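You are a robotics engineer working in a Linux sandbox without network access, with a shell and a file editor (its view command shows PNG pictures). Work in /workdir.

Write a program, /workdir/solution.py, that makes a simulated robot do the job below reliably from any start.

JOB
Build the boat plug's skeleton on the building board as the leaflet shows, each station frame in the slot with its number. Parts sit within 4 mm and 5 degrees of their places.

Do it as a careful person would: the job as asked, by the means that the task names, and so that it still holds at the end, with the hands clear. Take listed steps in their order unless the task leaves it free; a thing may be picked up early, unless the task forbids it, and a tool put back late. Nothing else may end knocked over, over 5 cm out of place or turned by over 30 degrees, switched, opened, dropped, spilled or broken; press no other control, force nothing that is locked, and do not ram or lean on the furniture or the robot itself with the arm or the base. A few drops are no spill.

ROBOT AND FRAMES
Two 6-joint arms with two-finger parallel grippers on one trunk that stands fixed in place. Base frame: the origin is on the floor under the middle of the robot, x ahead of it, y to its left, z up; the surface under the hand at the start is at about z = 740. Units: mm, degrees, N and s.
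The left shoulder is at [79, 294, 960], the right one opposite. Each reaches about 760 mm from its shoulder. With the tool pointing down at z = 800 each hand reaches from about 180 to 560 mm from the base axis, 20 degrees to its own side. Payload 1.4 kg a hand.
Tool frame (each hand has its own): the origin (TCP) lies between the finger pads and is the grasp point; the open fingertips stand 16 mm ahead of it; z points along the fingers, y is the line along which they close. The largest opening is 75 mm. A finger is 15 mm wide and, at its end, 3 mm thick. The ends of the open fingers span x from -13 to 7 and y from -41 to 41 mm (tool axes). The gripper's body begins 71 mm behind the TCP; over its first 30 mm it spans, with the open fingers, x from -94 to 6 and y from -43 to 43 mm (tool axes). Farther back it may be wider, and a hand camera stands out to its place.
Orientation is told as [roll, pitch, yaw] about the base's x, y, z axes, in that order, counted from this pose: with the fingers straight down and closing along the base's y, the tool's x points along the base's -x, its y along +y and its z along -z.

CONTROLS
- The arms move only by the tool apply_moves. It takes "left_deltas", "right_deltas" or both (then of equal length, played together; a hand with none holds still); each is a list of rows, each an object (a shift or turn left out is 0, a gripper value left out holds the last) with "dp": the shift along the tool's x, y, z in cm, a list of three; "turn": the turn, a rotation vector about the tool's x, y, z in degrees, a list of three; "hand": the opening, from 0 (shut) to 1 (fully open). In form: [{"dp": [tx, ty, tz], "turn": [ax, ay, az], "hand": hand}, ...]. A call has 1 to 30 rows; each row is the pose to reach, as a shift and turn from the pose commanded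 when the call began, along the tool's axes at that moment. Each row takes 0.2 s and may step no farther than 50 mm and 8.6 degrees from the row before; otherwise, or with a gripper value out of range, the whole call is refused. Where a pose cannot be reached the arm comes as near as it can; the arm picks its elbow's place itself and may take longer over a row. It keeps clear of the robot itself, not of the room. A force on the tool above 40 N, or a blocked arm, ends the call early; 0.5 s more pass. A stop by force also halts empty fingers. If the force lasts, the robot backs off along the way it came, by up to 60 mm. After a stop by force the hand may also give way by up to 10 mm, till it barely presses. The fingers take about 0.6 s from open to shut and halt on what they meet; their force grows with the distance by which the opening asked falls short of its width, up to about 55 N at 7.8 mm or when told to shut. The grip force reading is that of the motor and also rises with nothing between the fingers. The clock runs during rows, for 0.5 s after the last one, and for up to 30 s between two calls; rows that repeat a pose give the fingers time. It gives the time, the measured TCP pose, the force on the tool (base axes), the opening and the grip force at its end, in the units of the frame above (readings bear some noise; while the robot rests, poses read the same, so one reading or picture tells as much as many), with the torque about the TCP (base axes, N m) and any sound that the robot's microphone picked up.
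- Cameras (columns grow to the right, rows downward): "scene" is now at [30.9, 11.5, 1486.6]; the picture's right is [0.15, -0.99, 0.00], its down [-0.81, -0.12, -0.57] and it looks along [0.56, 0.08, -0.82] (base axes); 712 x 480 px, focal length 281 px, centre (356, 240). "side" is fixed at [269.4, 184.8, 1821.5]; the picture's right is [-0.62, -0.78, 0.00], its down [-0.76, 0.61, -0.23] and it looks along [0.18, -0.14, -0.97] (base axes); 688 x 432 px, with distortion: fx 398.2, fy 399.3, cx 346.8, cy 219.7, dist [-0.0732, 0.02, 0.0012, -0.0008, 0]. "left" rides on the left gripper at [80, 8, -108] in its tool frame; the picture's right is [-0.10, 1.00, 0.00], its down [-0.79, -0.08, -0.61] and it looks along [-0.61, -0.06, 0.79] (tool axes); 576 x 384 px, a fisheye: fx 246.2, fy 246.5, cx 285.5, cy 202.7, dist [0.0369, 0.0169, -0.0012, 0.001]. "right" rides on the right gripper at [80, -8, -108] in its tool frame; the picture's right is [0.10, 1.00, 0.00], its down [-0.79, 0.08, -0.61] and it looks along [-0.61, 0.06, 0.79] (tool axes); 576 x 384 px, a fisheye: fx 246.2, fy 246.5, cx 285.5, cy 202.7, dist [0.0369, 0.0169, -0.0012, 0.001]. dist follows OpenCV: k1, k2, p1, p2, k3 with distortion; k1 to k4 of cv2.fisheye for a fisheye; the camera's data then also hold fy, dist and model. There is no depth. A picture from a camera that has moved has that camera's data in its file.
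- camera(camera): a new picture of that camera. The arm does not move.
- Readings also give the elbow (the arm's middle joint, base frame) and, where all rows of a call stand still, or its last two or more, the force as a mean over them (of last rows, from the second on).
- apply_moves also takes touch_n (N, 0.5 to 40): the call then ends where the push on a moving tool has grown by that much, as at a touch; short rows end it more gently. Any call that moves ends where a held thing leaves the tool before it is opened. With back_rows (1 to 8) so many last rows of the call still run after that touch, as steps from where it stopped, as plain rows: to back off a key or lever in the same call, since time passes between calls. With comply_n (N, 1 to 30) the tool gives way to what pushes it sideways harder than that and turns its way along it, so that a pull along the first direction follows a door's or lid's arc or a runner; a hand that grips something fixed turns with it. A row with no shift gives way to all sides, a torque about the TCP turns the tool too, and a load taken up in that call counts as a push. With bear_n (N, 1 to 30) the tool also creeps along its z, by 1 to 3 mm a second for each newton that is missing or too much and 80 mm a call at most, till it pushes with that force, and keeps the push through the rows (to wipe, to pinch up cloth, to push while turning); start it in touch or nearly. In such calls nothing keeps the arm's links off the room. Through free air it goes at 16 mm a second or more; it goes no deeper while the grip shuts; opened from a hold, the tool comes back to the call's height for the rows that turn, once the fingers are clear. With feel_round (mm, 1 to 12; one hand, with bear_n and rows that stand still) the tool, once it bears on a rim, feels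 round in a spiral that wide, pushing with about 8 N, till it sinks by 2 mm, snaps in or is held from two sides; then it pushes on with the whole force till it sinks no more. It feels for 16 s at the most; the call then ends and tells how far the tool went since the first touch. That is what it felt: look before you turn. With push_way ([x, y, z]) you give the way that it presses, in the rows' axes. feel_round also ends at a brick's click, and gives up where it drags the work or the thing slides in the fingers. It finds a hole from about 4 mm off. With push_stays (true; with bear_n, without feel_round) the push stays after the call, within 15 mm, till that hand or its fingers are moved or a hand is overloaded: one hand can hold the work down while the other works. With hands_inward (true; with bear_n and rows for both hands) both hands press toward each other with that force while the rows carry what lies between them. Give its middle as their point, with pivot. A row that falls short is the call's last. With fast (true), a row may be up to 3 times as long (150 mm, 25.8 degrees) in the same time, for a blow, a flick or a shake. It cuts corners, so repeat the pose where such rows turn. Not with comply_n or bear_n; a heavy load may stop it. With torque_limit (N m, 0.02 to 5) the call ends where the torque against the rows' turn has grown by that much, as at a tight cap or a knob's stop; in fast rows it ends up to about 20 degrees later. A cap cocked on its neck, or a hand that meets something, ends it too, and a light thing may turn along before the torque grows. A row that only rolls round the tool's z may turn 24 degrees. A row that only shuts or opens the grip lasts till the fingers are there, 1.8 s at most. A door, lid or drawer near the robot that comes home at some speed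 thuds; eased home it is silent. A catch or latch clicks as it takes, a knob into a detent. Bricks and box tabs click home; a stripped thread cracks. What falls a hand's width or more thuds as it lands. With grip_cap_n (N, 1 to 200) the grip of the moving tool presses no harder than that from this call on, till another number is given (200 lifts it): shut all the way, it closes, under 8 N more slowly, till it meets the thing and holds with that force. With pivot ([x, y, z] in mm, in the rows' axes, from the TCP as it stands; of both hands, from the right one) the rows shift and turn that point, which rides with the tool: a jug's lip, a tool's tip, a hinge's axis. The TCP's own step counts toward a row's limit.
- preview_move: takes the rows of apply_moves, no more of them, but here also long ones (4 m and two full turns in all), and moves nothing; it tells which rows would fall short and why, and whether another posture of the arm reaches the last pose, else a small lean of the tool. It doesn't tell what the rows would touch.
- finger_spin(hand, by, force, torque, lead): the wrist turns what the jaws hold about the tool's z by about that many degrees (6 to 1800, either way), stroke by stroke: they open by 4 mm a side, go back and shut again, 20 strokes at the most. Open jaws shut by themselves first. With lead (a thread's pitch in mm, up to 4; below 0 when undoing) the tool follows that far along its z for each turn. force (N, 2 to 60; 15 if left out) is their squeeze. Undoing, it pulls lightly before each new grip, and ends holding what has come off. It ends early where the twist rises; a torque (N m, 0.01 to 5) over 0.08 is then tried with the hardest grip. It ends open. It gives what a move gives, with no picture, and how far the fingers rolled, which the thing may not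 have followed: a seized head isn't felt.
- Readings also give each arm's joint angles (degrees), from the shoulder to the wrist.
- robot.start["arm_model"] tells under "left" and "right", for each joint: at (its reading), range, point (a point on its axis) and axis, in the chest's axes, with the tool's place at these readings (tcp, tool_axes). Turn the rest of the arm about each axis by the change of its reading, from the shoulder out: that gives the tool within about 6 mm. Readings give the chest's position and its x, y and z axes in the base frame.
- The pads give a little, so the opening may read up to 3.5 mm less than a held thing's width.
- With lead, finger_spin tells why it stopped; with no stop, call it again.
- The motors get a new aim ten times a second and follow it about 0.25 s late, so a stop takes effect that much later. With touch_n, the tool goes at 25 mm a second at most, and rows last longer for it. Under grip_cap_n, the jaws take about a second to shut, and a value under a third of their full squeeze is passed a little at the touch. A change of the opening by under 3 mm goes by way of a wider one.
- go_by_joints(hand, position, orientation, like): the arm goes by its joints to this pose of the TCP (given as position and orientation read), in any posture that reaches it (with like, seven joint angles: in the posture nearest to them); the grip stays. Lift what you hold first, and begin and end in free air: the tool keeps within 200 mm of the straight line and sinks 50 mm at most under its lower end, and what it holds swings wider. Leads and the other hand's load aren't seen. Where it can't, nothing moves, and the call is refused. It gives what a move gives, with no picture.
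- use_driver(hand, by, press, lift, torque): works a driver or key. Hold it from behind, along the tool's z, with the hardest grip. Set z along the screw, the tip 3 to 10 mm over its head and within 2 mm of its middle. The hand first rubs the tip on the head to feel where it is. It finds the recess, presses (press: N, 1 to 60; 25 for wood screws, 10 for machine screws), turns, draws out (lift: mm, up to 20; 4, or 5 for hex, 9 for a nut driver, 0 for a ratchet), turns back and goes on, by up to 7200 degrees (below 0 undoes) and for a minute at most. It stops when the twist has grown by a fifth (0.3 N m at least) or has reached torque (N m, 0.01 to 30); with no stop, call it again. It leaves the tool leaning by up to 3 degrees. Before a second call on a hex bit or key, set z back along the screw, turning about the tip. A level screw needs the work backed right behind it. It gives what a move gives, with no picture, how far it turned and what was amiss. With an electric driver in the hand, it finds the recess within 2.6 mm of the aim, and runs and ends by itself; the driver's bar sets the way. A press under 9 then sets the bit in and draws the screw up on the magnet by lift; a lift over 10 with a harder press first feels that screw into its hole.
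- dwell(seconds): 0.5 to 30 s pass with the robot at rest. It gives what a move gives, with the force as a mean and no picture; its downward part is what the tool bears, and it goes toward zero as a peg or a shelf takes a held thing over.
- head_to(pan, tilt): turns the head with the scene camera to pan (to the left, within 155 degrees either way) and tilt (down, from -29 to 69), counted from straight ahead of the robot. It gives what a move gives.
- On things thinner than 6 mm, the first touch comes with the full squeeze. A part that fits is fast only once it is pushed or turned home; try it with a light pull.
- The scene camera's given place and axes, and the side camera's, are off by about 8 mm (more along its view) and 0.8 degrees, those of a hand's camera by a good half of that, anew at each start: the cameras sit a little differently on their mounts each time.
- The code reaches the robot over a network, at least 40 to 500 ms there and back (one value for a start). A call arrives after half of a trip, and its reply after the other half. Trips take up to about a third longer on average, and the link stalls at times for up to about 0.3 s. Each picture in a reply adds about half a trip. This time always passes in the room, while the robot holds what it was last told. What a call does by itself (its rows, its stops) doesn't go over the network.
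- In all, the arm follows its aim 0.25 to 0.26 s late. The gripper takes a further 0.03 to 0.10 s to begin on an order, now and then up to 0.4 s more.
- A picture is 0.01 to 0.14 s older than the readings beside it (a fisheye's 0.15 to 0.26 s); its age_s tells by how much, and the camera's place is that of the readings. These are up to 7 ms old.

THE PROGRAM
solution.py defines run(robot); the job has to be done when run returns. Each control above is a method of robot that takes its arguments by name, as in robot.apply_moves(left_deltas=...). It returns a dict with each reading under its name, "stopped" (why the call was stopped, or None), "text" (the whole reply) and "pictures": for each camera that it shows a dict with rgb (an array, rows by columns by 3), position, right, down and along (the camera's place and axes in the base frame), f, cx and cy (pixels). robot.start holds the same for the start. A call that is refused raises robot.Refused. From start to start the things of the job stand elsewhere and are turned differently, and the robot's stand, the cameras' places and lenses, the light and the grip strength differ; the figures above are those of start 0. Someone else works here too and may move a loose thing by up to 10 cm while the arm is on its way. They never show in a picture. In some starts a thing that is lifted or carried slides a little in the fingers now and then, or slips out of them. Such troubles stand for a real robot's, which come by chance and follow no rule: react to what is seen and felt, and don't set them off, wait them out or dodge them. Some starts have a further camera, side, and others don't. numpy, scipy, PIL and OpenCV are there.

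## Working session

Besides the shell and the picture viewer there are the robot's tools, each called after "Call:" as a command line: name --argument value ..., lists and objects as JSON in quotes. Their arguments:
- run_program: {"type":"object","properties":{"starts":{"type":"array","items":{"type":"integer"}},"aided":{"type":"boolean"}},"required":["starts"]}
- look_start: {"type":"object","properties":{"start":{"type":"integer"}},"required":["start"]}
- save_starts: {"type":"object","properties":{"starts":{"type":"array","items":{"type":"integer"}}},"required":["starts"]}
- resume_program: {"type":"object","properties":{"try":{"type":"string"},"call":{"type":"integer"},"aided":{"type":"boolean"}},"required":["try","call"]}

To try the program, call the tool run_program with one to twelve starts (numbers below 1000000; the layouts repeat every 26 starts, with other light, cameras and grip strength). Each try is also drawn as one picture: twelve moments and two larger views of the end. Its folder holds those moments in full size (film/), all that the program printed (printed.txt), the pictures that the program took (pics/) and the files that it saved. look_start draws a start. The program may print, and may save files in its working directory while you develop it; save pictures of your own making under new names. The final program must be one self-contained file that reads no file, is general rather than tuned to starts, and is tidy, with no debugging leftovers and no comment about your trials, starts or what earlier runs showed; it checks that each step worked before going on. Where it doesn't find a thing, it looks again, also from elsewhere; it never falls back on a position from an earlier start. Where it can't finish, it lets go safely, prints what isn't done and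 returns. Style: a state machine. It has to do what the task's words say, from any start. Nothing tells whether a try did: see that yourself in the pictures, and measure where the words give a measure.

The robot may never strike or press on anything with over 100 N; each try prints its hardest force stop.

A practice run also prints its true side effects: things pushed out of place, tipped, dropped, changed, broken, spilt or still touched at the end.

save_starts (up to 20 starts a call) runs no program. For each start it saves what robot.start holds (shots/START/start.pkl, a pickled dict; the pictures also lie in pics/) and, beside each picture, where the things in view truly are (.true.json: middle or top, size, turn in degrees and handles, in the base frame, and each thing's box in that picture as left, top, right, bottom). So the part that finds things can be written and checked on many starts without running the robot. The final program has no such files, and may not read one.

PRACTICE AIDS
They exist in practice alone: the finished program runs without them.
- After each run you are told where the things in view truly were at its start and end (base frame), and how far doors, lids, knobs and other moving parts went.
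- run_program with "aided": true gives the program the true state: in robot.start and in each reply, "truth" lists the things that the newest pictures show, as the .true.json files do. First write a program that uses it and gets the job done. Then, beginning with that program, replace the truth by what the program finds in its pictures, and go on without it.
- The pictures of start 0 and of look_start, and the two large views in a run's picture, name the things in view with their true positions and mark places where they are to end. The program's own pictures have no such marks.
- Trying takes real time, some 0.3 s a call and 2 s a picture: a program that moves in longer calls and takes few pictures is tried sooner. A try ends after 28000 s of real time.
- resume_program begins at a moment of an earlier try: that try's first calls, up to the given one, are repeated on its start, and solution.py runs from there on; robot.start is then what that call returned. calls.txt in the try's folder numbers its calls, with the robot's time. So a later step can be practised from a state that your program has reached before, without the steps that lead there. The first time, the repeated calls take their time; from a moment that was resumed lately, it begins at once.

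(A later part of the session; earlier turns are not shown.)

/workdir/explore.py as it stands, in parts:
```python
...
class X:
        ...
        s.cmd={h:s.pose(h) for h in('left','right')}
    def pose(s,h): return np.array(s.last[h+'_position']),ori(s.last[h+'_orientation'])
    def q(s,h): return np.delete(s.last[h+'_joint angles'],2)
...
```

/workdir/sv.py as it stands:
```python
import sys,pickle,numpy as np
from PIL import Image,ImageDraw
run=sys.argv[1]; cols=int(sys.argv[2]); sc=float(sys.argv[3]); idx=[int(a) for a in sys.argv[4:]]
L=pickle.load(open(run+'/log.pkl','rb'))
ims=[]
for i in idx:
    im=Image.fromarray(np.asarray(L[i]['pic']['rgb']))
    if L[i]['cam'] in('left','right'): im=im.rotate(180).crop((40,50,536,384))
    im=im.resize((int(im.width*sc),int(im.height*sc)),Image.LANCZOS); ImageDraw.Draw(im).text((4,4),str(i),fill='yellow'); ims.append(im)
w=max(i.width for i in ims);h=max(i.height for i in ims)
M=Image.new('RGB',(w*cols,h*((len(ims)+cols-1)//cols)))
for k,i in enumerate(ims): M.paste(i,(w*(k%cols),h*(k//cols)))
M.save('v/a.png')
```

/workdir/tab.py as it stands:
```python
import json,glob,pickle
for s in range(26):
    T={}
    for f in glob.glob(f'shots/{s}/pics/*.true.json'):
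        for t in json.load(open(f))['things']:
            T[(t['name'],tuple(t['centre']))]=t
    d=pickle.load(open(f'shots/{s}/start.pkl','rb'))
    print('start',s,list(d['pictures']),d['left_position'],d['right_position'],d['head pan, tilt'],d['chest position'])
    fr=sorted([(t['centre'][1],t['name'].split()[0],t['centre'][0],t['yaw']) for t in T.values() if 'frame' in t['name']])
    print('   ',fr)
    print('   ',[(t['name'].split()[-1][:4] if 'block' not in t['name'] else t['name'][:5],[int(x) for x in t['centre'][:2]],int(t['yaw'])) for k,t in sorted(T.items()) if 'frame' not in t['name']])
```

View /workdir/v/a.png

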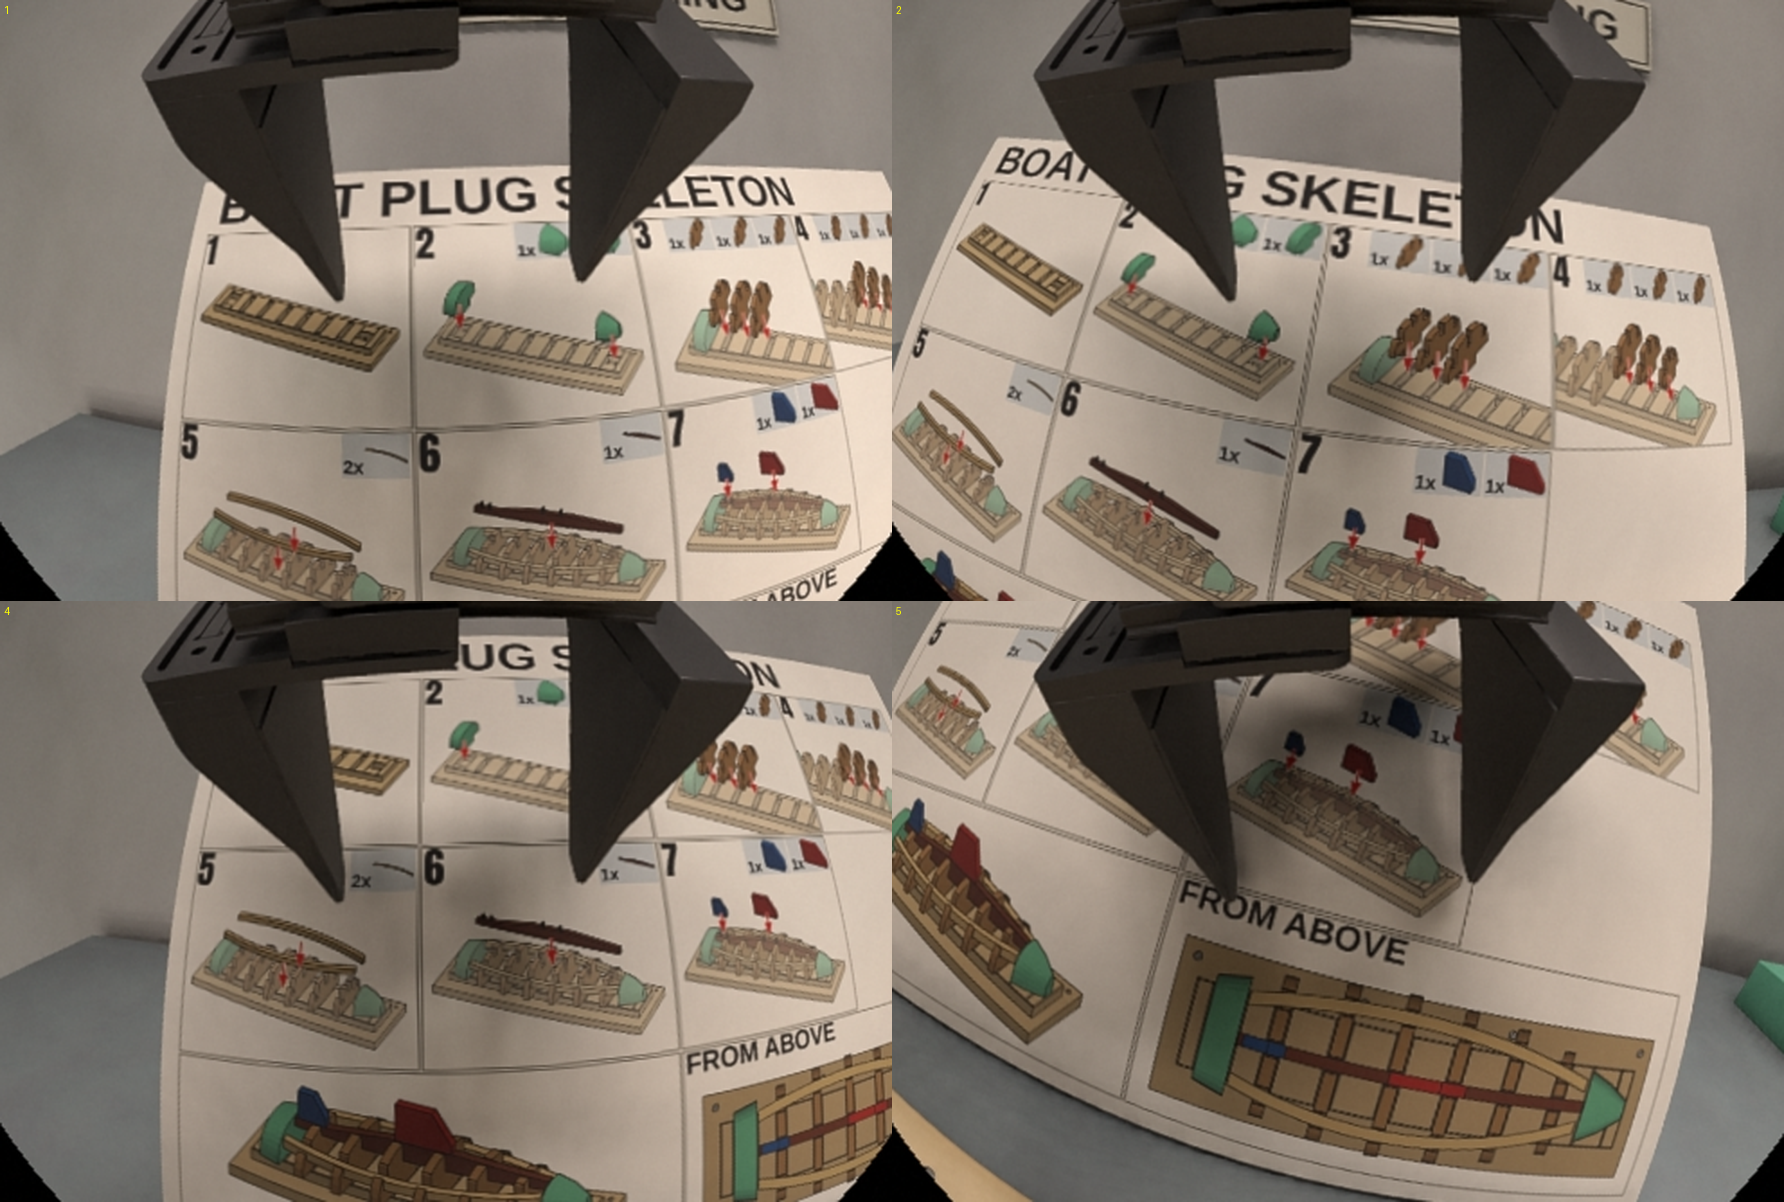

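```bash
cd /workdir; python3 sv.py runs/005_start3 3 1.3 6 8 9 11 12 13 16 17 18; cp v/a.png v/b.png;  python3 sv.py runs/005_start3 3 1.3 22 23 24 25 26 28 29 30 14
```

```text
(no output)
```

View /workdir/v/b.png

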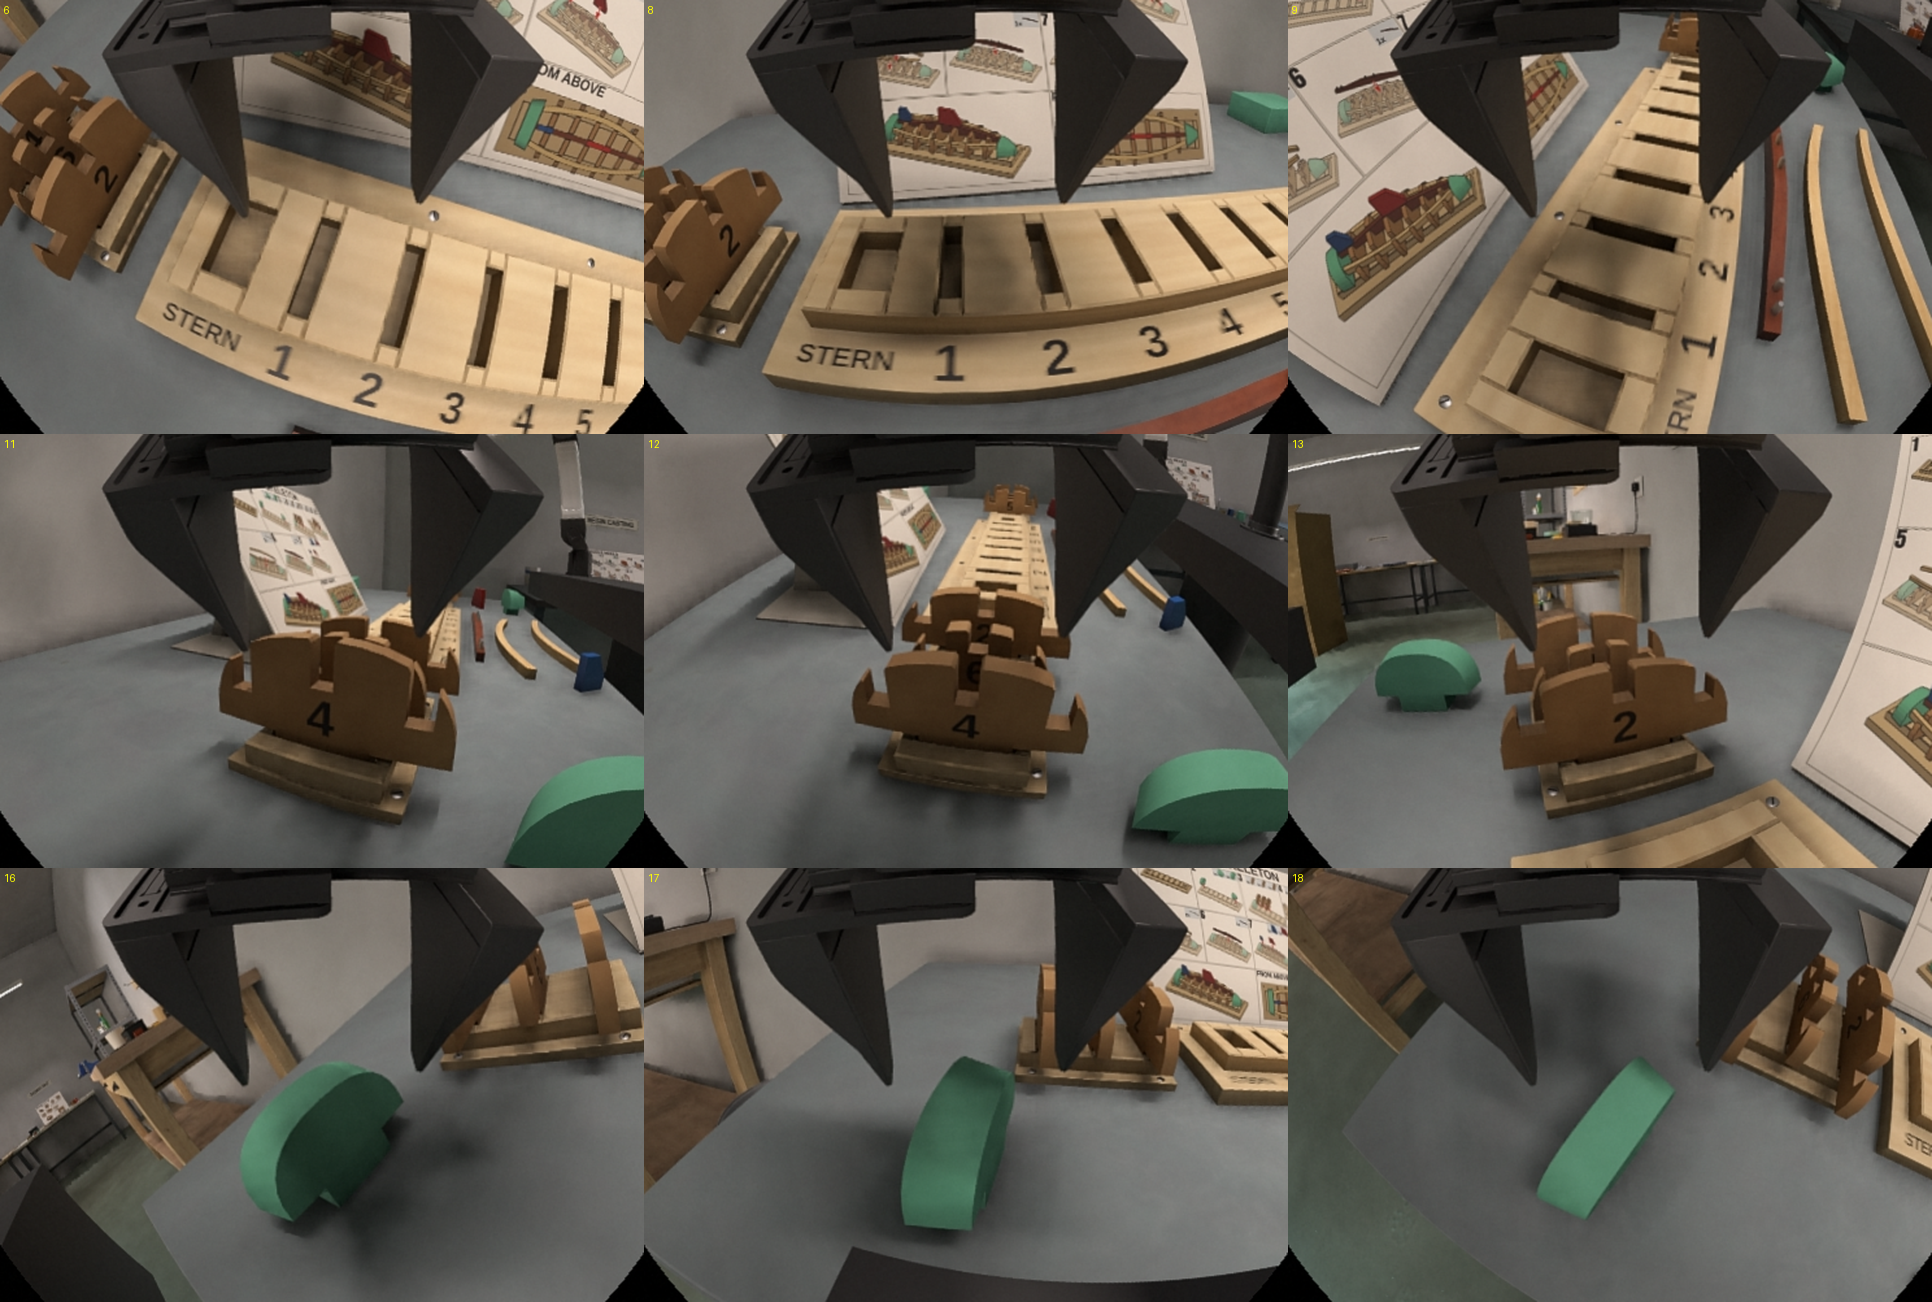

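View /workdir/v/a.png

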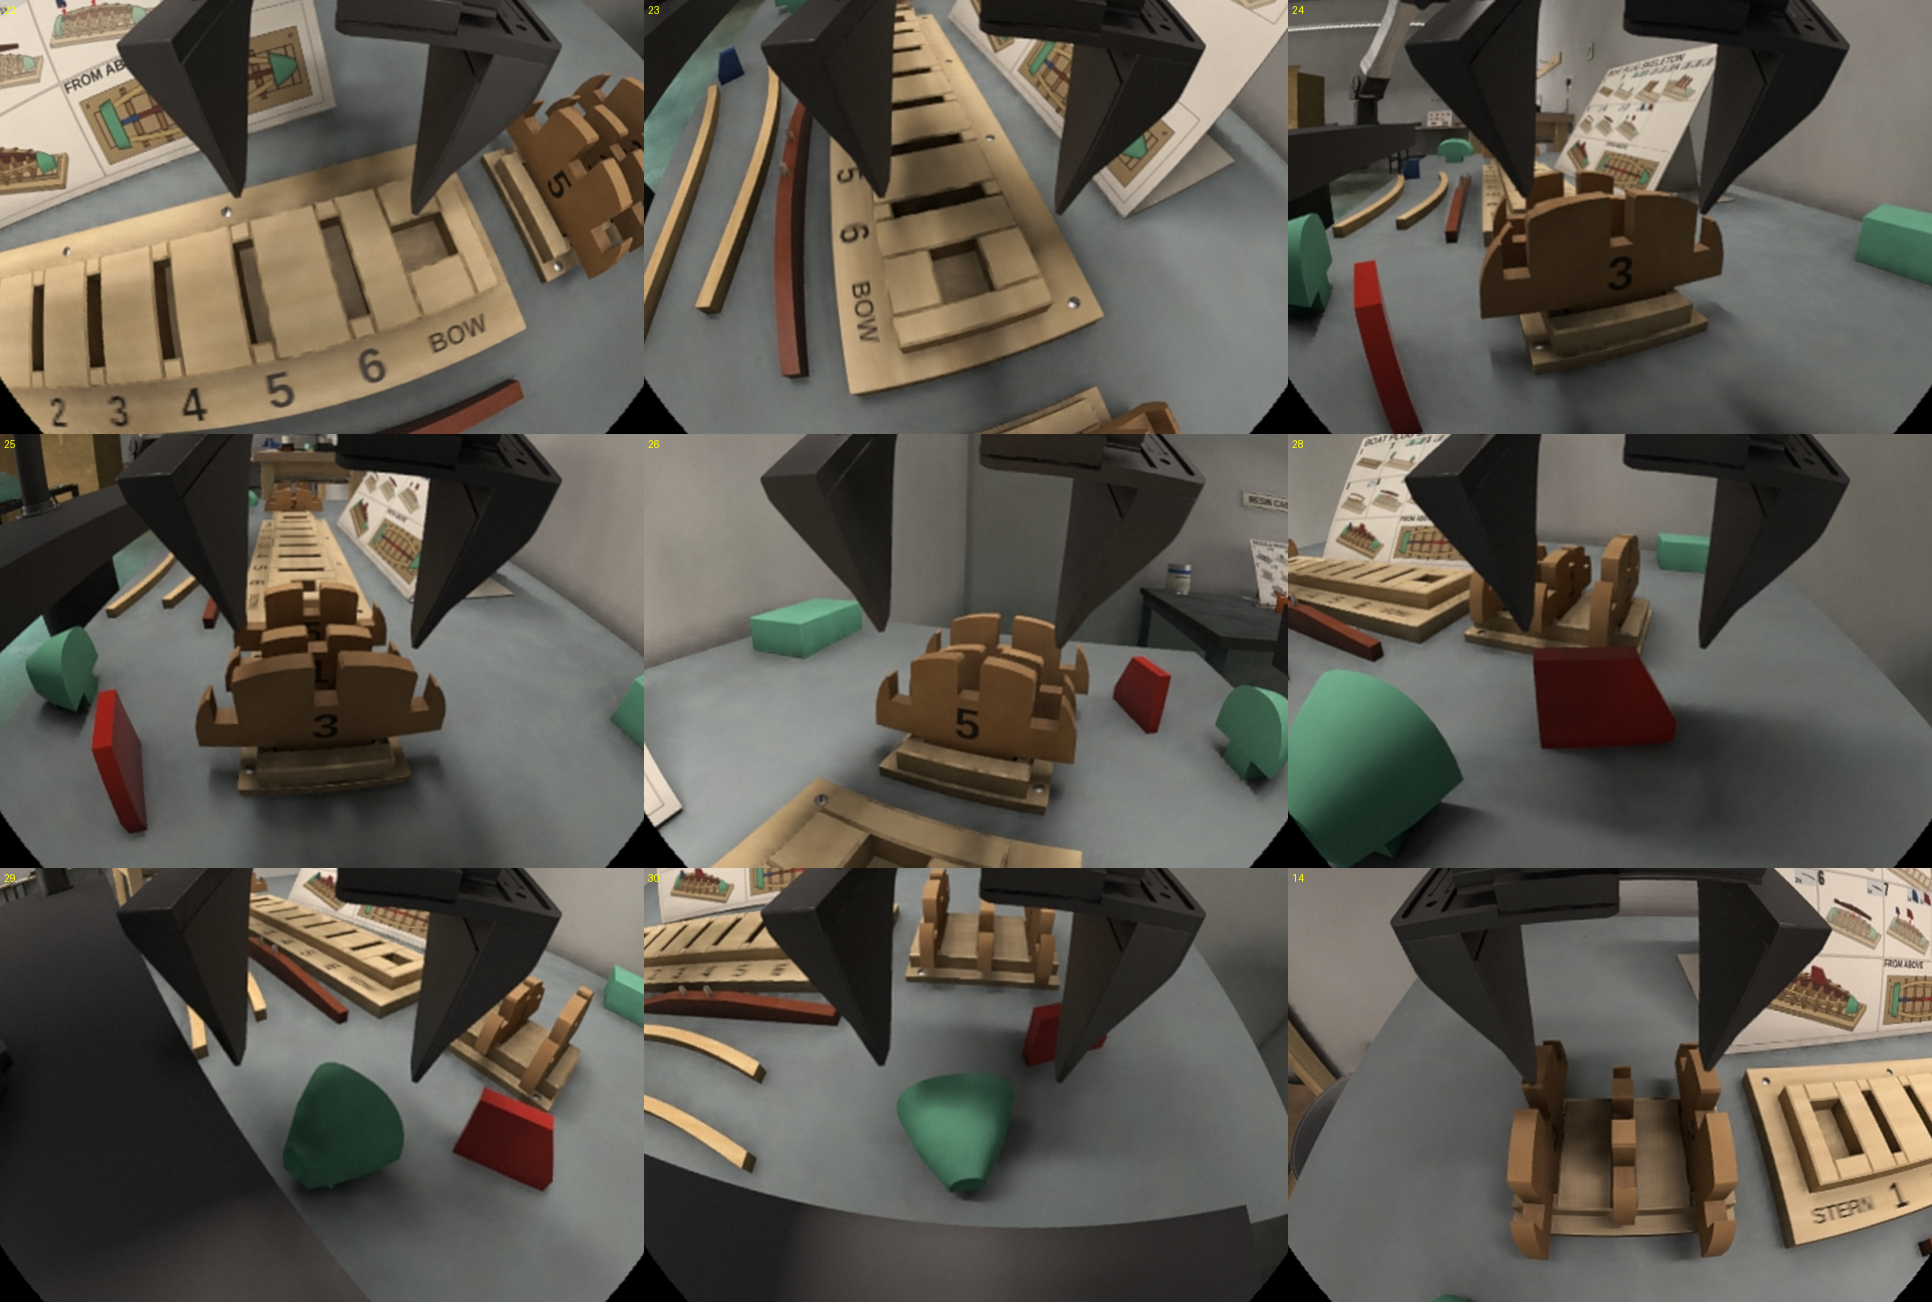

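```bash
cd /workdir
cat > cam.py <<'E'
import numpy as np, cv2, pickle, json
from explore import *
class Cam:
    def __init__(s,pic):
        s.rgb=np.asarray(pic['rgb']); s.h,s.w=s.rgb.shape[:2]
        s.f=np.array([pic['f'],pic.get('fy',pic['f'])]); s.c=np.array([pic['cx'],pic['cy']])-OFF
        s.model=pic.get('model'); s.k=np.array(pic.get('dist',[0]*5),float)
        U,_,V=np.linalg.svd(np.array([pic['right'],pic['down'],pic['along']]).T)
        s.T=np.eye(4); s.T[:3,:3]=U@V; s.T[:3,3]=pic['position']
    def proj(s,P):
        x,y,z=P[...,0],P[...,1],P[...,2];k=s.k
        if s.model=='fisheye':
            r=np.hypot(x,y)+1e-9; t=np.arctan2(r,z); t2=np.minimum(t*t,2.5)
            g=t*(1+t2*(k[0]+t2*(k[1]+t2*(k[2]+t2*k[3]))))/r; u,v=x*g,y*g
        else:
            z=np.maximum(z,1e-3);u,v=x/z,y/z; r2=np.minimum(u*u+v*v,2.5); g=1+r2*(k[0]+r2*(k[1]+r2*k[4]))
            u,v=u*g+2*k[2]*u*v+k[3]*(r2+2*u*u),v*g+k[2]*(r2+2*v*v)+2*k[3]*u*v
        return np.stack([u,v],-1)*s.f+s.c
    def pix(s,P,T=None):
        T=s.T if T is None else T
        return s.proj((np.asarray(P,float)-T[:3,3])@T[:3,:3])
    def ray(s,uv):
        a=(np.asarray(uv,float)-s.c)/s.f;k=s.k
        if s.model=='fisheye':
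            d=np.linalg.norm(a,axis=-1)+1e-9;t=d.copy()
            for _ in range(8):
                t2=t*t;t=d/(1+t2*(k[0]+t2*(k[1]+t2*(k[2]+t2*k[3]))))
            return np.concatenate([a*(np.sin(t)/d)[...,None],np.cos(t)[...,None]],-1)
        P=np.concatenate([a,np.ones(a.shape[:-1]+(1,))],-1)
        for _ in range(10): P[...,:2]+=a-(s.proj(P)-s.c)/s.f
        return P/np.linalg.norm(P,axis=-1,keepdims=True)
OFF=0.5
def rect(c,o,u,v,ur,vr_,sc,T=None,grid=10):
    """picture of plane o+a*u+b*v ; a to the right, b upward"""
    a=np.arange(ur[0],ur[1],1/sc);b=np.arange(vr_[1],vr_[0],-1/sc)
    P=np.array(o,float)+a[None,:,None]*np.array(u,float)+b[:,None,None]*np.array(v,float)
    m=c.pix(P,T).astype(np.float32)
    im=cv2.remap(c.rgb,m[...,0],m[...,1],cv2.INTER_CUBIC)
    im=(255*(im/255.)**.75).astype(np.uint8)
    if grid:
        o=im.copy()
        for g in range(int(np.ceil(ur[0]/grid))*grid,int(ur[1]),grid):
            x=int(round((g-ur[0])*sc));cv2.line(o,(x,0),(x,im.shape[0]),(0,255,255) if g%(5*grid)==0 else (0,0,255))
        for g in range(int(np.ceil(vr_[0]/grid))*grid,int(vr_[1]),grid):
            y=int(round((vr_[1]-g)*sc));cv2.line(o,(0,y),(im.shape[1],y),(0,255,255) if g%(5*grid)==0 else (0,0,255))
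        im=cv2.addWeighted(im,.75,o,.25,0)
        for g in range(int(np.ceil(ur[0]/grid/2))*grid*2,int(ur[1]),grid*2): cv2.putText(im,str(g),(int((g-ur[0])*sc)-8,10),0,.35,(255,255,0))
        for g in range(int(np.ceil(vr_[0]/grid/2))*grid*2,int(vr_[1]),grid*2): cv2.putText(im,str(g),(0,int((vr_[1]-g)*sc)+4),0,.35,(255,255,0))
    return im
def save(im,f='v/a.png'): cv2.imwrite(f,im[...,::-1])
def start(s): return pickle.load(open(f'shots/{s}/start.pkl','rb'))
def truth(s):
    import glob
    T={}
    for f in glob.glob(f'shots/{s}/pics/*.true.json'):
        for t in json.load(open(f))['things']: T[(t['name'],tuple(t['centre']))]=t
    return list(T.values())
E
python3 -c "
from cam import *
d=start(1)
a=rect(Cam(d['pictures']['scene']),[540,0,770],[0,-1,0],[1,0,0],(-260,260),(-90,90),3.4)
b=rect(Cam(d['pictures']['side']),[540,0,770],[0,-1,0],[1,0,0],(-260,260),(-90,90),3.4)
save(np.vstack([a,b]))
"
```

```text
(no output)
```

View /workdir/v/a.png

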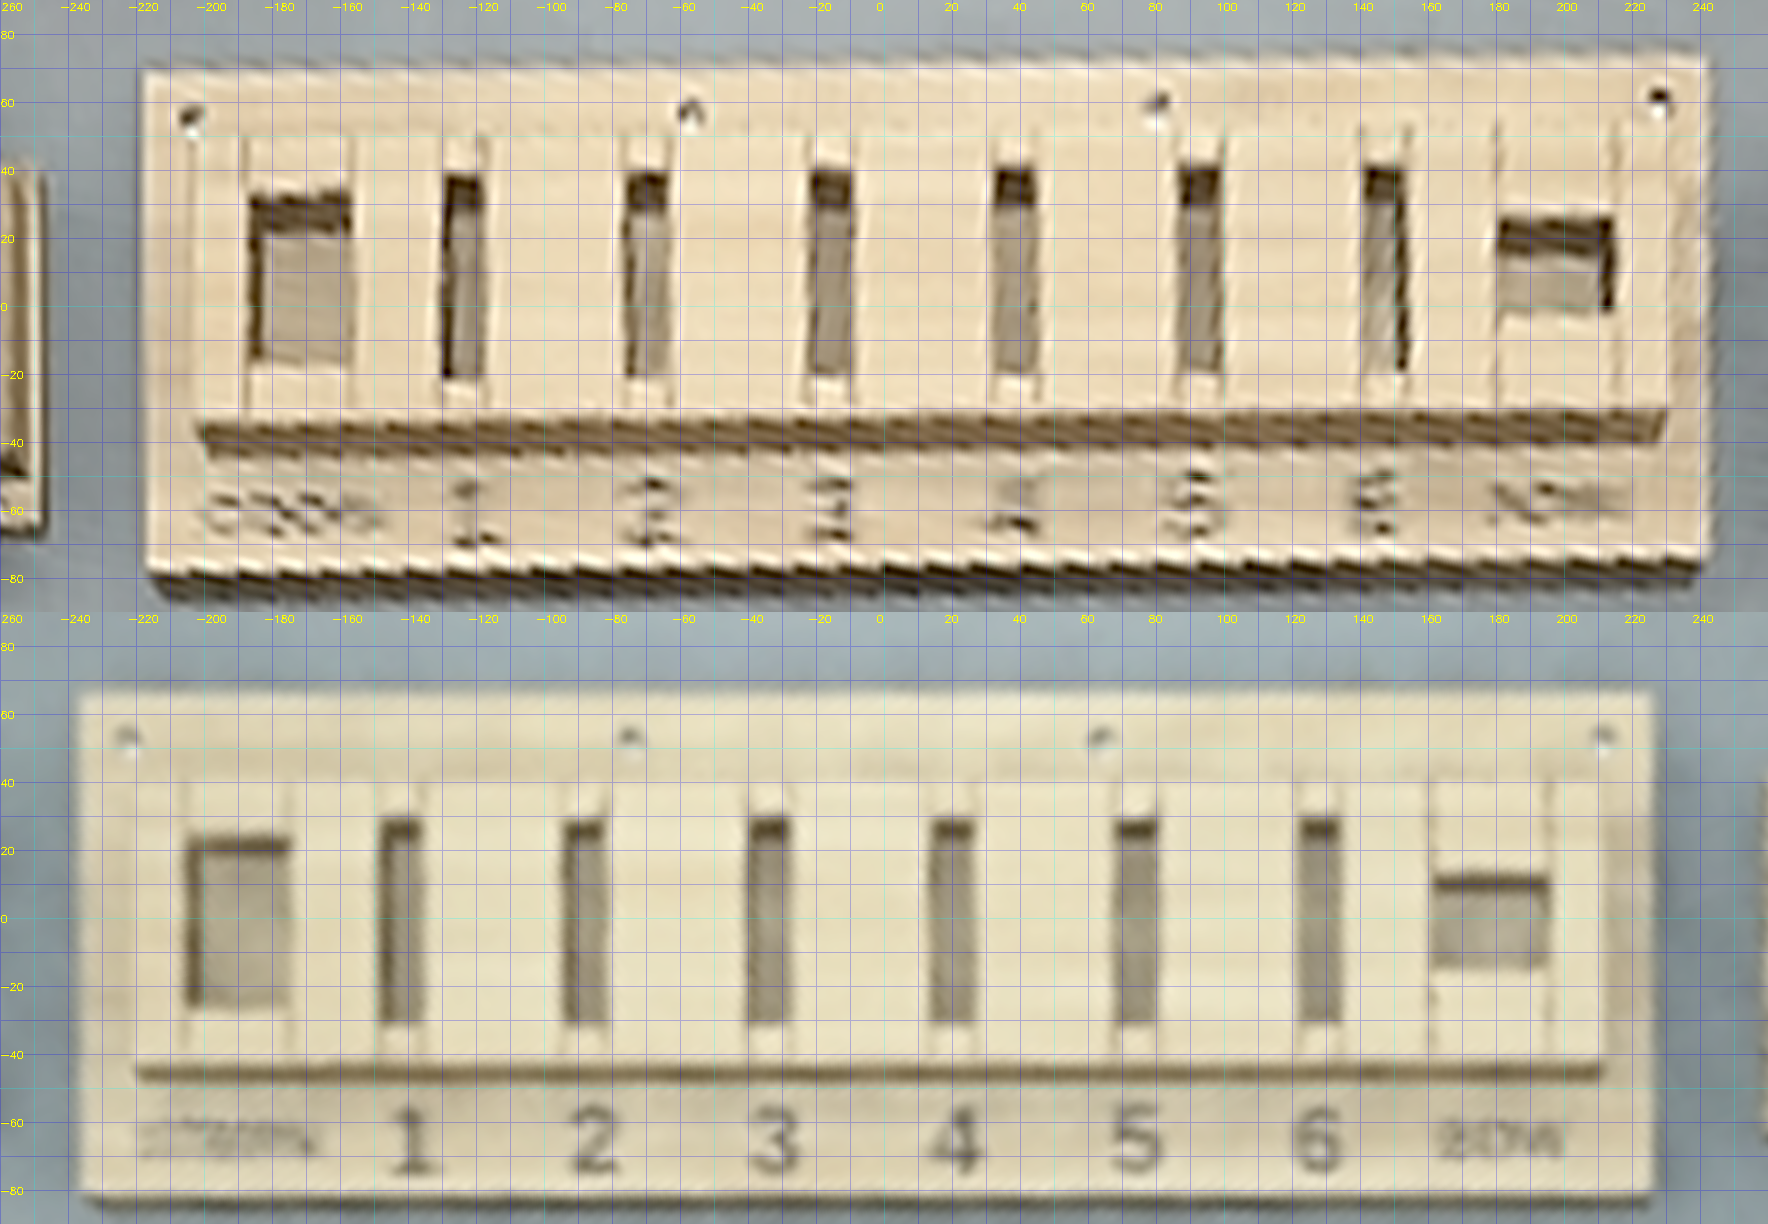

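```bash
cd /workdir; mkdir -p src; cat > src/a_geom.py <<'E'
import itertools
import math

import cv2
import numpy as np
from scipy.spatial.transform import Rotation

# ---------------------------------------------------------------------------
# Poses (4 x 4 matrices, mm and degrees)
# ---------------------------------------------------------------------------

DOWN = np.diag([-1.0, 1.0, -1.0])
UP = np.array([0.0, 0.0, 1.0])


def unit(v):
    return v / (np.linalg.norm(v, axis=-1, keepdims=True) + 1e-12)


def rot(vector):
    return cv2.Rodrigues(np.radians(np.asarray(vector, float)))[0]


def rotvec(matrix):
    return np.degrees(Rotation.from_matrix(matrix[:3, :3]).as_rotvec())


def pose(position=(0, 0, 0), turn=(0, 0, 0)):
    """A pose from a position and a rotation vector or matrix."""
    T = np.eye(4)
    T[:3, :3] = rot(turn) if np.ndim(turn) == 1 else turn
    T[:3, 3] = position
    return T


def inv(T):
    return pose(-T[:3, 3] @ T[:3, :3], T[:3, :3].T)


def carry(T, points):
    return np.asarray(points, float) @ T[:3, :3].T + T[:3, 3]


def nudged(T, step):
    """T shifted and turned along its own axes."""
    return T @ pose(step[:3], step[3:])


def between(A, B):
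    """The step, along A's axes, that nudges A to B."""
    D = inv(A) @ B
    return np.r_[D[:3, 3], rotvec(D)]


def shifted(T, shift):
    return pose(shift) @ T


def yaw_of(T):
    return math.degrees(math.atan2(T[1, 0] - T[0, 1], T[0, 0] + T[1, 1]))


def tilt_of(T):
    return math.degrees(math.acos(np.clip(T[2, 2], -1, 1)))


E
cat > src/b_mesh.py <<'E'
# ---------------------------------------------------------------------------
# Solids
# ---------------------------------------------------------------------------

COLOURS = {
    "table": (135, 145, 150), "pine": (228, 200, 152), "pit": (160, 140, 106),
    "brown": (190, 132, 78), "green": (105, 195, 150), "mahogany": (150, 72, 56),
    "red": (190, 52, 44), "blue": (48, 92, 175), "steel": (200, 200, 200),
    "black": (52, 52, 52),
}


def triangulate(points):
    """Ear clipping of a flat polygon; gives triples of indices."""
    normal = np.cross(points, np.roll(points, -1, 0)).sum(0)
    left, triangles = list(range(len(points))), []
    while len(left) > 3:
        for k in range(len(left)):
            ear = [left[k - 1], left[k], left[(k + 1) % len(left)]]
            a, b, c = points[ear]
            rest = points[[i for i in left if i not in ear]]
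            inside = np.all([np.cross(v - u, rest - u) @ normal > -1e-6
                             for u, v in ((a, b), (b, c), (c, a))], 0)
            if np.cross(b - a, c - b) @ normal > 0 and not inside.any():
                break
        triangles.append(ear)
        left.pop(k)
    return triangles + [left]


def box(x, y, z, colour):
    return [[(x[0], y[0], h), (x[1], y[0], h), (x[1], y[1], h), (x[0], y[1], h)] for h in z], colour


def plate(outline, across, thickness, colour):
    """An upright plate; `across` is the axis (0 or 1) of its thickness."""
    return [[(t, u, z) if across == 0 else (u, t, z) for u, z in outline]
            for t in (-thickness / 2, thickness / 2)], colour


class Shape:
    """A union of solids, each a stack of rings with a colour."""

    def __init__(self, solids):
        vertices, faces, colours = [], [], []
        for rings, colour in solids:
            rings = np.array(rings, float)
            area = np.cross(rings[0], np.roll(rings[0], -1, 0)).sum(0)
            if area @ (rings[1] - rings[0]).mean(0) < 0:
                rings = rings[:, ::-1]
            index = len(vertices) + np.arange(rings[..., 0].size).reshape(rings.shape[:2])
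            vertices += list(rings.reshape(-1, 3))
            own = [list(index[0, ::-1]), list(index[-1])]
            for a, b in zip(index, index[1:]):
                own += [[a[k - 1], a[k], b[k], b[k - 1]] for k in range(len(a))]
            faces += own
            colours += [np.log(COLOURS[colour])] * len(own)
        self.vertices = V = np.array(vertices)
        self.normals = unit(np.array([np.cross(V[f], np.roll(V[f], -1, 0)).sum(0) for f in faces]))
        self.anchors = np.array([V[f].mean(0) for f in faces])
        self.colours = np.array(colours)
        triangles, sides = [], {}
        for n, f in enumerate(faces):
            parts = triangulate(V[f]) if len(f) > 4 else [(0, 1, 2), (0, 2, 3)][:len(f) - 2]
            triangles += [[f[i] for i in t] + [n] for t in parts]
            for k in range(len(f)):
                sides.setdefault(tuple(sorted((f[k - 1], f[k]))), []).append(n)
        self.triangles = np.array(triangles)
        self.edges = np.array([[*ends, *pair] for ends, pair in sides.items()])
        self.sharp = (self.normals[self.edges[:, 2]] * self.normals[self.edges[:, 3]]).sum(1) < 0.8
        self.low, self.high = V.min(0), V.max(0)
        self.middle = (self.low + self.high) / 2


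E
cat > src/d_see.py <<'E'
# ---------------------------------------------------------------------------
# Pictures, and the fitting of shapes to their edges
# ---------------------------------------------------------------------------

TONES = np.array([[1, 1, 1], [1.5, 0, -1.5], [-1, 2, -1]]).T / [3, 2, 2]


class Picture:
    """A picture with its lens; `tones` holds log brightness and two log colour ratios."""

    def __init__(self, data):
        self.rgb = np.asarray(data["rgb"])
        self.focal = np.array([data["f"], data.get("fy", data["f"])])
        self.centre = np.array([data["cx"], data["cy"]]) - 0.5
        self.fisheye = data.get("model") == "fisheye"
        self.dist = np.array(data.get("dist", np.zeros(5)), float)
        u, _, v = np.linalg.svd(np.array([data["right"], data["down"], data["along"]]).T)
        self.told = pose(data["position"], u @ v)
        self.tones = (np.log(self.rgb + 12.0) @ TONES).astype(np.float32)
        self.slopes = {}

    def project(self, points):
        x, y, z = np.moveaxis(points, -1, 0)
        k = self.dist
        if self.fisheye:
            r = np.hypot(x, y) + 1e-9
            angle = np.arctan2(r, z)
            a = np.minimum(angle ** 2, 2.5)
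            gain = angle * (1 + a * (k[0] + a * (k[1] + a * (k[2] + a * k[3])))) / r
            u, v = x * gain, y * gain
        else:
            u, v = x / np.maximum(z, 1e-3), y / np.maximum(z, 1e-3)
            a = np.minimum(u * u + v * v, 2.5)
            gain = 1 + a * (k[0] + a * (k[1] + a * k[4]))
            u, v = (u * gain + 2 * k[2] * u * v + k[3] * (a + 2 * u * u),
                    v * gain + k[2] * (a + 2 * v * v) + 2 * k[3] * u * v)
        return np.stack([u, v], -1) * self.focal + self.centre

    def rays(self, pixels):
        flat = (np.asarray(pixels, float) - self.centre) / self.focal
        aim = flat.copy()
        for _ in range(8):
            if self.fisheye:
                angle = np.linalg.norm(aim, axis=-1, keepdims=True) + 1e-9
                rays = np.concatenate([aim * np.sin(angle) / angle, np.cos(angle)], -1)
            else:
                rays = unit(np.concatenate([aim, np.ones_like(aim[..., :1])], -1))
            aim += flat - (self.project(rays) - self.centre) / self.focal
        return rays

    def shows(self, points, margin=6):
        pixels = self.project(points)
        inside = ((pixels > margin) & (pixels < np.array(self.rgb.shape[1::-1]) - margin)).all(-1)
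        return inside & (unit(points)[..., 2] > (0.46 if self.fisheye else 0.3))

    def slope(self, pixels, normals, blur):
        """The change of the tones along the normals, at pixels of shape (points, places, 2)."""
        if blur not in self.slopes:
            soft = cv2.GaussianBlur(self.tones, (0, 0), blur)
            gain = 2.5 * math.hypot(blur, 0.9) / 8
            self.slopes[blur] = [cv2.Sobel(soft, -1, i, 1 - i, scale=gain) for i in (1, 0)]
        grid = pixels.astype(np.float32)
        gx, gy = (cv2.remap(g, grid, None, cv2.INTER_LINEAR) for g in self.slopes[blur])
        return gx * normals[:, None, :1] + gy * normals[:, None, 1:]


def cast(rays, scene, up):
    """Depth and expected tones along rays; the scene lists (shape, pose in the camera)."""
    depth = np.full(len(rays), 1e6)
    tones = np.tile(np.log(COLOURS["table"]) @ TONES, (len(rays), 1))
    for shape, T in scene:
        V = carry(T, shape.vertices)
        centre = carry(T, shape.middle)
        radius, distance = np.linalg.norm(shape.high - shape.middle), np.linalg.norm(centre)
        spread = math.sqrt(1 - (radius / distance) ** 2) if distance > radius else -1
        near = np.flatnonzero(rays @ centre / distance >= spread)
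        a, b, c = (V[shape.triangles[:, k]] for k in range(3))
        normal = np.cross(b - a, c - a)
        height = (normal * a).sum(1)
        front = np.flatnonzero(height < -1e-6)
        if not len(near) or not len(front):
            continue
        hit = np.ones((len(near), len(front)), bool)
        for u, v in ((a, b), (b, c), (c, a)):
            hit &= rays[near].astype(np.float32) @ np.cross(u[front], v[front]).T.astype(np.float32) <= 0
        ray, triangle = np.nonzero(hit)
        ray, triangle = near[ray], front[triangle]
        far = height[triangle] / np.minimum((rays[ray] * normal[triangle]).sum(1), -1e-9)
        np.minimum.at(depth, ray, far)
        first = far <= depth[ray]
        face = shape.triangles[triangle[first], 3]
        light = 0.55 + 0.45 * np.clip(shape.normals[face] @ (up @ T[:3, :3]), -0.3, 1)
        tones[ray[first]] = (shape.colours[face] + np.log(light)[:, None]) @ TONES
    return depth, tones


class Outline:
    """Points on the edges of some bodies that a picture should show, with the step in tone there.

    `bodies` lists (shape, pose) in the frame whose pose in the camera is T; `others` lists
    (shape, pose in the camera) of what else may stand before or behind them.
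    """

    def __init__(self, picture, bodies, T, others, up, spacing=3.0):
        points, tangents, self.source = [], [], []
        for n, (shape, B) in enumerate(bodies):
            M = T @ B
            facing = ((shape.anchors - inv(M)[:3, 3]) * shape.normals).sum(1) < 0
            one, two = facing[shape.edges[:, 2]], facing[shape.edges[:, 3]]
            ends = shape.edges[(one != two) | (shape.sharp & one), :2]
            a, b = (carry(M, shape.vertices[ends[:, k]]) for k in (0, 1))
            length = np.linalg.norm(unit(a) - unit(b), axis=1) * picture.focal[0]
            count = np.diff(np.round(np.r_[0, np.cumsum(length / spacing)])).astype(int)
            edge = np.repeat(np.arange(len(ends)), count)
            share = (np.arange(len(edge)) - (np.cumsum(count) - count)[edge] + 0.5) / count[edge]
            points.append(a[edge] + (b - a)[edge] * share[:, None])
            tangents.append(unit(b - a)[edge])
            self.source.append(np.c_[np.full(len(edge), n), ends[edge], share])
        P, tangent, source = map(np.concatenate, (points, tangents, self.source))
        keep = picture.shows(P)
        P, tangent, source = P[keep], tangent[keep], source[keep]
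        ray = unit(P)
        side = unit(np.cross(tangent, ray))
        offsets = np.array([-1.7, -0.08, 0.08, 1.7])[:, None, None] / picture.focal[0]
        scene = [(shape, T @ B) for shape, B in bodies] + list(others)
        depth, tones = cast(unit(ray + offsets * side).reshape(-1, 3), scene, up)
        depth, tones = depth.reshape(4, -1), tones.reshape(4, -1, 3)
        step = tones[2] - tones[1]
        size = np.linalg.norm(step, axis=1)
        blend = np.maximum(np.linalg.norm(tones[0] - tones[1], axis=1),
                           np.linalg.norm(tones[3] - tones[2], axis=1))
        keep = (depth[1:3].min(0) > np.linalg.norm(P, axis=1) - 1.2) & (size > 0.16) & (blend < 0.4 * size)
        P, tangent, side = P[keep], tangent[keep], side[keep]
        pixels = picture.project(P)
        along = unit(picture.project(P + 0.1 * tangent) - pixels)
        across = picture.project(P + 0.1 * side) - pixels
        self.normals = unit(across - along * (across * along).sum(1, keepdims=True))
        self.points, self.step, self.source = carry(inv(T), P), step[keep], source[keep]
        self.picture = picture

    def __len__(self):
        return len(self.points)

    def pixels(self, T):
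        return self.picture.project(carry(T, self.points))

    def response(self, pixels, blur):
        """How well the picture at these pixels looks like each point's edge, from 0 to 1."""
        slope = self.picture.slope(pixels, self.normals, blur)
        tint = np.linalg.norm(self.step[:, 1:], axis=1)[:, None]
        colour = (slope[..., 1:] * unit(self.step[:, None, 1:])).sum(-1)
        bright = slope[..., 0] * np.sign(self.step[:, None, 0])
        tinted = np.maximum(colour, 0)
        tinted = tinted + np.minimum(np.abs(bright), 2 * tinted)
        strength = np.where(tint > 0.15, tinted / (0.2 + tint), np.maximum(bright, 0) / 0.3)
        return strength / (strength + 0.5)

    def match(self, T, reach):
        """For each point the best edge within reach: its place along the normal, and a weight."""
        pixels = self.pixels(T)
        offsets = np.arange(-reach - 1, reach + 1.01, 0.5)
        seen = self.response(pixels[:, None] + offsets[:, None] * self.normals[:, None], 0.6)
        before, here, after = seen[:, :-2], seen[:, 1:-1], seen[:, 2:]
        peaks = np.where((here >= before) & (here > after), here, 0)
        best = (peaks * np.exp(-0.5 * (offsets[1:-1] / reach) ** 2)).argmax(1)
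        before, here, after, peak = (v[np.arange(len(best)), best] for v in (before, here, after, peaks))
        fine = 0.25 * (after - before) / np.maximum(2 * here - before - after, 1e-6)
        found = (pixels * self.normals).sum(1) + offsets[1:-1][best] + np.clip(fine, -0.25, 0.25)
        return found, np.clip((peak - 0.2) / 0.3, 0, 1)

    def misses(self, T, found):
        return (self.pixels(T) * self.normals).sum(1) - found


E
cat > mdl.py <<'E'
import pickle,json,glob
for f in ('a_geom','b_mesh','d_see'): exec(open(f'/workdir/src/{f}.py').read())
import explore as ex
np.set_printoptions(precision=2,suppress=True,linewidth=200)
def board(p):
    z=(p['z1'],p['z2']); W=p['rw']; ch=p['ch']
    S=[box((p['bx0'],p['bx1']),(p['by0'],p['by1']),(0,p['z1']),'pine'),box((-W+1,W-1),(p['ry0']+1,p['ry1']-1),(1,p['z1']+.05),'pit')]
    holes=[(p['bowy'],p['bowl'],p['boww'])]+[((k-2.5)*54,p['sl'],p['sw']) for k in range(6)]+[(p['sty'],p['stl'],p['stw'])]
    y=p['ry0']
    for c,l,w in holes:
        S+=[box((-W,W),(y,c-l/2),z,'pine'),box((-W,-w/2),(c-l/2,c+l/2),z,'pine'),box((w/2,W),(c-l/2,c+l/2),z,'pine')]; y=c+l/2
    return S+[box((-W,W),(y,p['ry1']),z,'pine')]
P=dict(z1=14,z2=30,rw=42,ch=0,bx0=-86,bx1=62,by0=-236,by1=230,ry0=-219,ry1=213,bowy=-185,bowl=35,boww=29,sl=13,sw=61,sty=183.5,stl=31,stw=49)
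def draw(pic,outs,sc=2,rot180=True):
    im=cv2.resize(pic.rgb,None,fx=sc,fy=sc,interpolation=cv2.INTER_CUBIC); im=(255*(im/255.)**.8).astype(np.uint8)
    for o,T in outs:
        px=o.pixels(T); f,w=o.match(T,2.); m=np.abs(o.misses(T,f))
        for q,a,b in zip(px,w,m):
            c=(255,0,255) if a<.3 or b>1.5 else (0,0,255) if b<.6 else (255,255,0)
            x,y=np.round((q+.5)*sc-.5).astype(int); im[y:y+2,x:x+2]=c
    return im[::-1,::-1].copy() if rot180 and pic.fisheye else im
def tile(ims,cols,f='v/a.png'):
    h=max(i.shape[0] for i in ims);w=max(i.shape[1] for i in ims)
    M=np.zeros((h*((len(ims)+cols-1)//cols),w*cols,3),np.uint8)
    for k,i in enumerate(ims): M[h*(k//cols):h*(k//cols)+i.shape[0],w*(k%cols):w*(k%cols)+i.shape[1]]=i
    cv2.imwrite(f,M[...,::-1])
FING=[]
def gn(o,T,reach,prior=None,it=3):
    f,w=o.match(T,reach)
    for _ in range(it):
        r=o.misses(T,f); J=np.array([(o.misses(nudged(T,e*.01),f)-r)/.01 for e in np.eye(6)]).T
        W=w/(1+(r/(.3*reach))**2)**2
        H=J.T@(J*W[:,None])+np.eye(6)*.05
        T=nudged(T,-np.linalg.solve(H,J.T@(W*r)))
    return T,float(np.mean(w*np.exp(-.5*(r/.7)**2)))
def coarse(pic,bodies,T,others,up,R=36):
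    o=Outline(pic,bodies,T,others,up,6)
    g=np.arange(-R,R+1,3.);sh=np.stack(np.meshgrid(g,g),-1).reshape(-1,2); C=[]
    mid=carry(T,o.points).mean(0); ax=unit(mid)
    for roll in (-6,-3,0,3,6):
      for s in (.94,1,1.06):
        T1=pose(mid*(s-1),ax*roll)@T; px=o.pixels(T1)
        sc=o.response(px[:,None]+sh,1.8).mean(0); k=sc.argmax(); C.append((sc[k],T1,px+sh[k]))
    res=[]
    for sc,T1,px in sorted(C,key=lambda c:-c[0])[:3]:
        Rr=Rotation.align_vectors(pic.rays(px),unit(carry(T1,o.points)))[0].as_matrix(); T1=pose((0,0,0),Rr)@T1
        for reach in (8,6,4,3): T1,q=gn(o,T1,reach)
        o2=Outline(pic,bodies,T1,others,up)
        for reach in (3,2,2): T1,q=gn(o2,T1,reach)
        res.append((q,T1,o2))
    return max(res,key=lambda r:r[0])
E
cat > t1.py <<'E'
from mdl import *
import time
L=pickle.load(open('runs/005_start3/log.pkl','rb'))
B=Shape(board(P)); W=pose((440,0,740)); ims=[];out={}
for i in (0,6,7,8,9,10,22,23,20,21):
    pic=Picture(L[i]['pic']); T=inv(pic.told)@W; t=time.time()
    q,T1,o=coarse(pic,[(B,np.eye(4))],T,[],T[:3,2])
    print(i,len(o),round(q,2),between(pic.told,W@inv(T1)),time.time()-t); ims.append(draw(pic,[(o,T1)],1)); out[i]=T1
pickle.dump(out,open('poses.pkl','wb'))
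tile(ims[1:],3)
E
python3 t1.py
```

```text
0 352 0.72 [ -31.62 -155.25    4.57  -10.28    1.75   -0.63] 0.17672991752624512
6 618 0.57 [-0.08  1.57  7.86  0.91  1.24  2.28] 0.22021150588989258
7 803 0.55 [ 2.51 -1.57  9.97  0.26  1.14  2.27] 0.26195478439331055
8 968 0.55 [1.96 0.32 6.72 1.66 0.63 2.61] 0.3375821113586426
9 604 0.53 [-1.63  2.42  6.11  3.45 -1.35 -0.04] 0.19169878959655762
10 737 0.4 [17.87  2.06 19.22  2.94 -5.72 -2.53] 0.23033857345581055
22 613 0.63 [ 1.7  -9.01 11.12 -2.09  0.12 -4.  ] 0.21793365478515625
23 742 0.46 [-2.04  3.47 10.53  1.48  0.87 -3.61] 0.2270832061767578
20 830 0.53 [ 7.16  6.22 12.98  2.97 -0.74  2.99] 0.2844827175140381
21 844 0.56 [ 1.84  2.71 12.92 -0.58  1.04  2.  ] 0.2856941223144531
```

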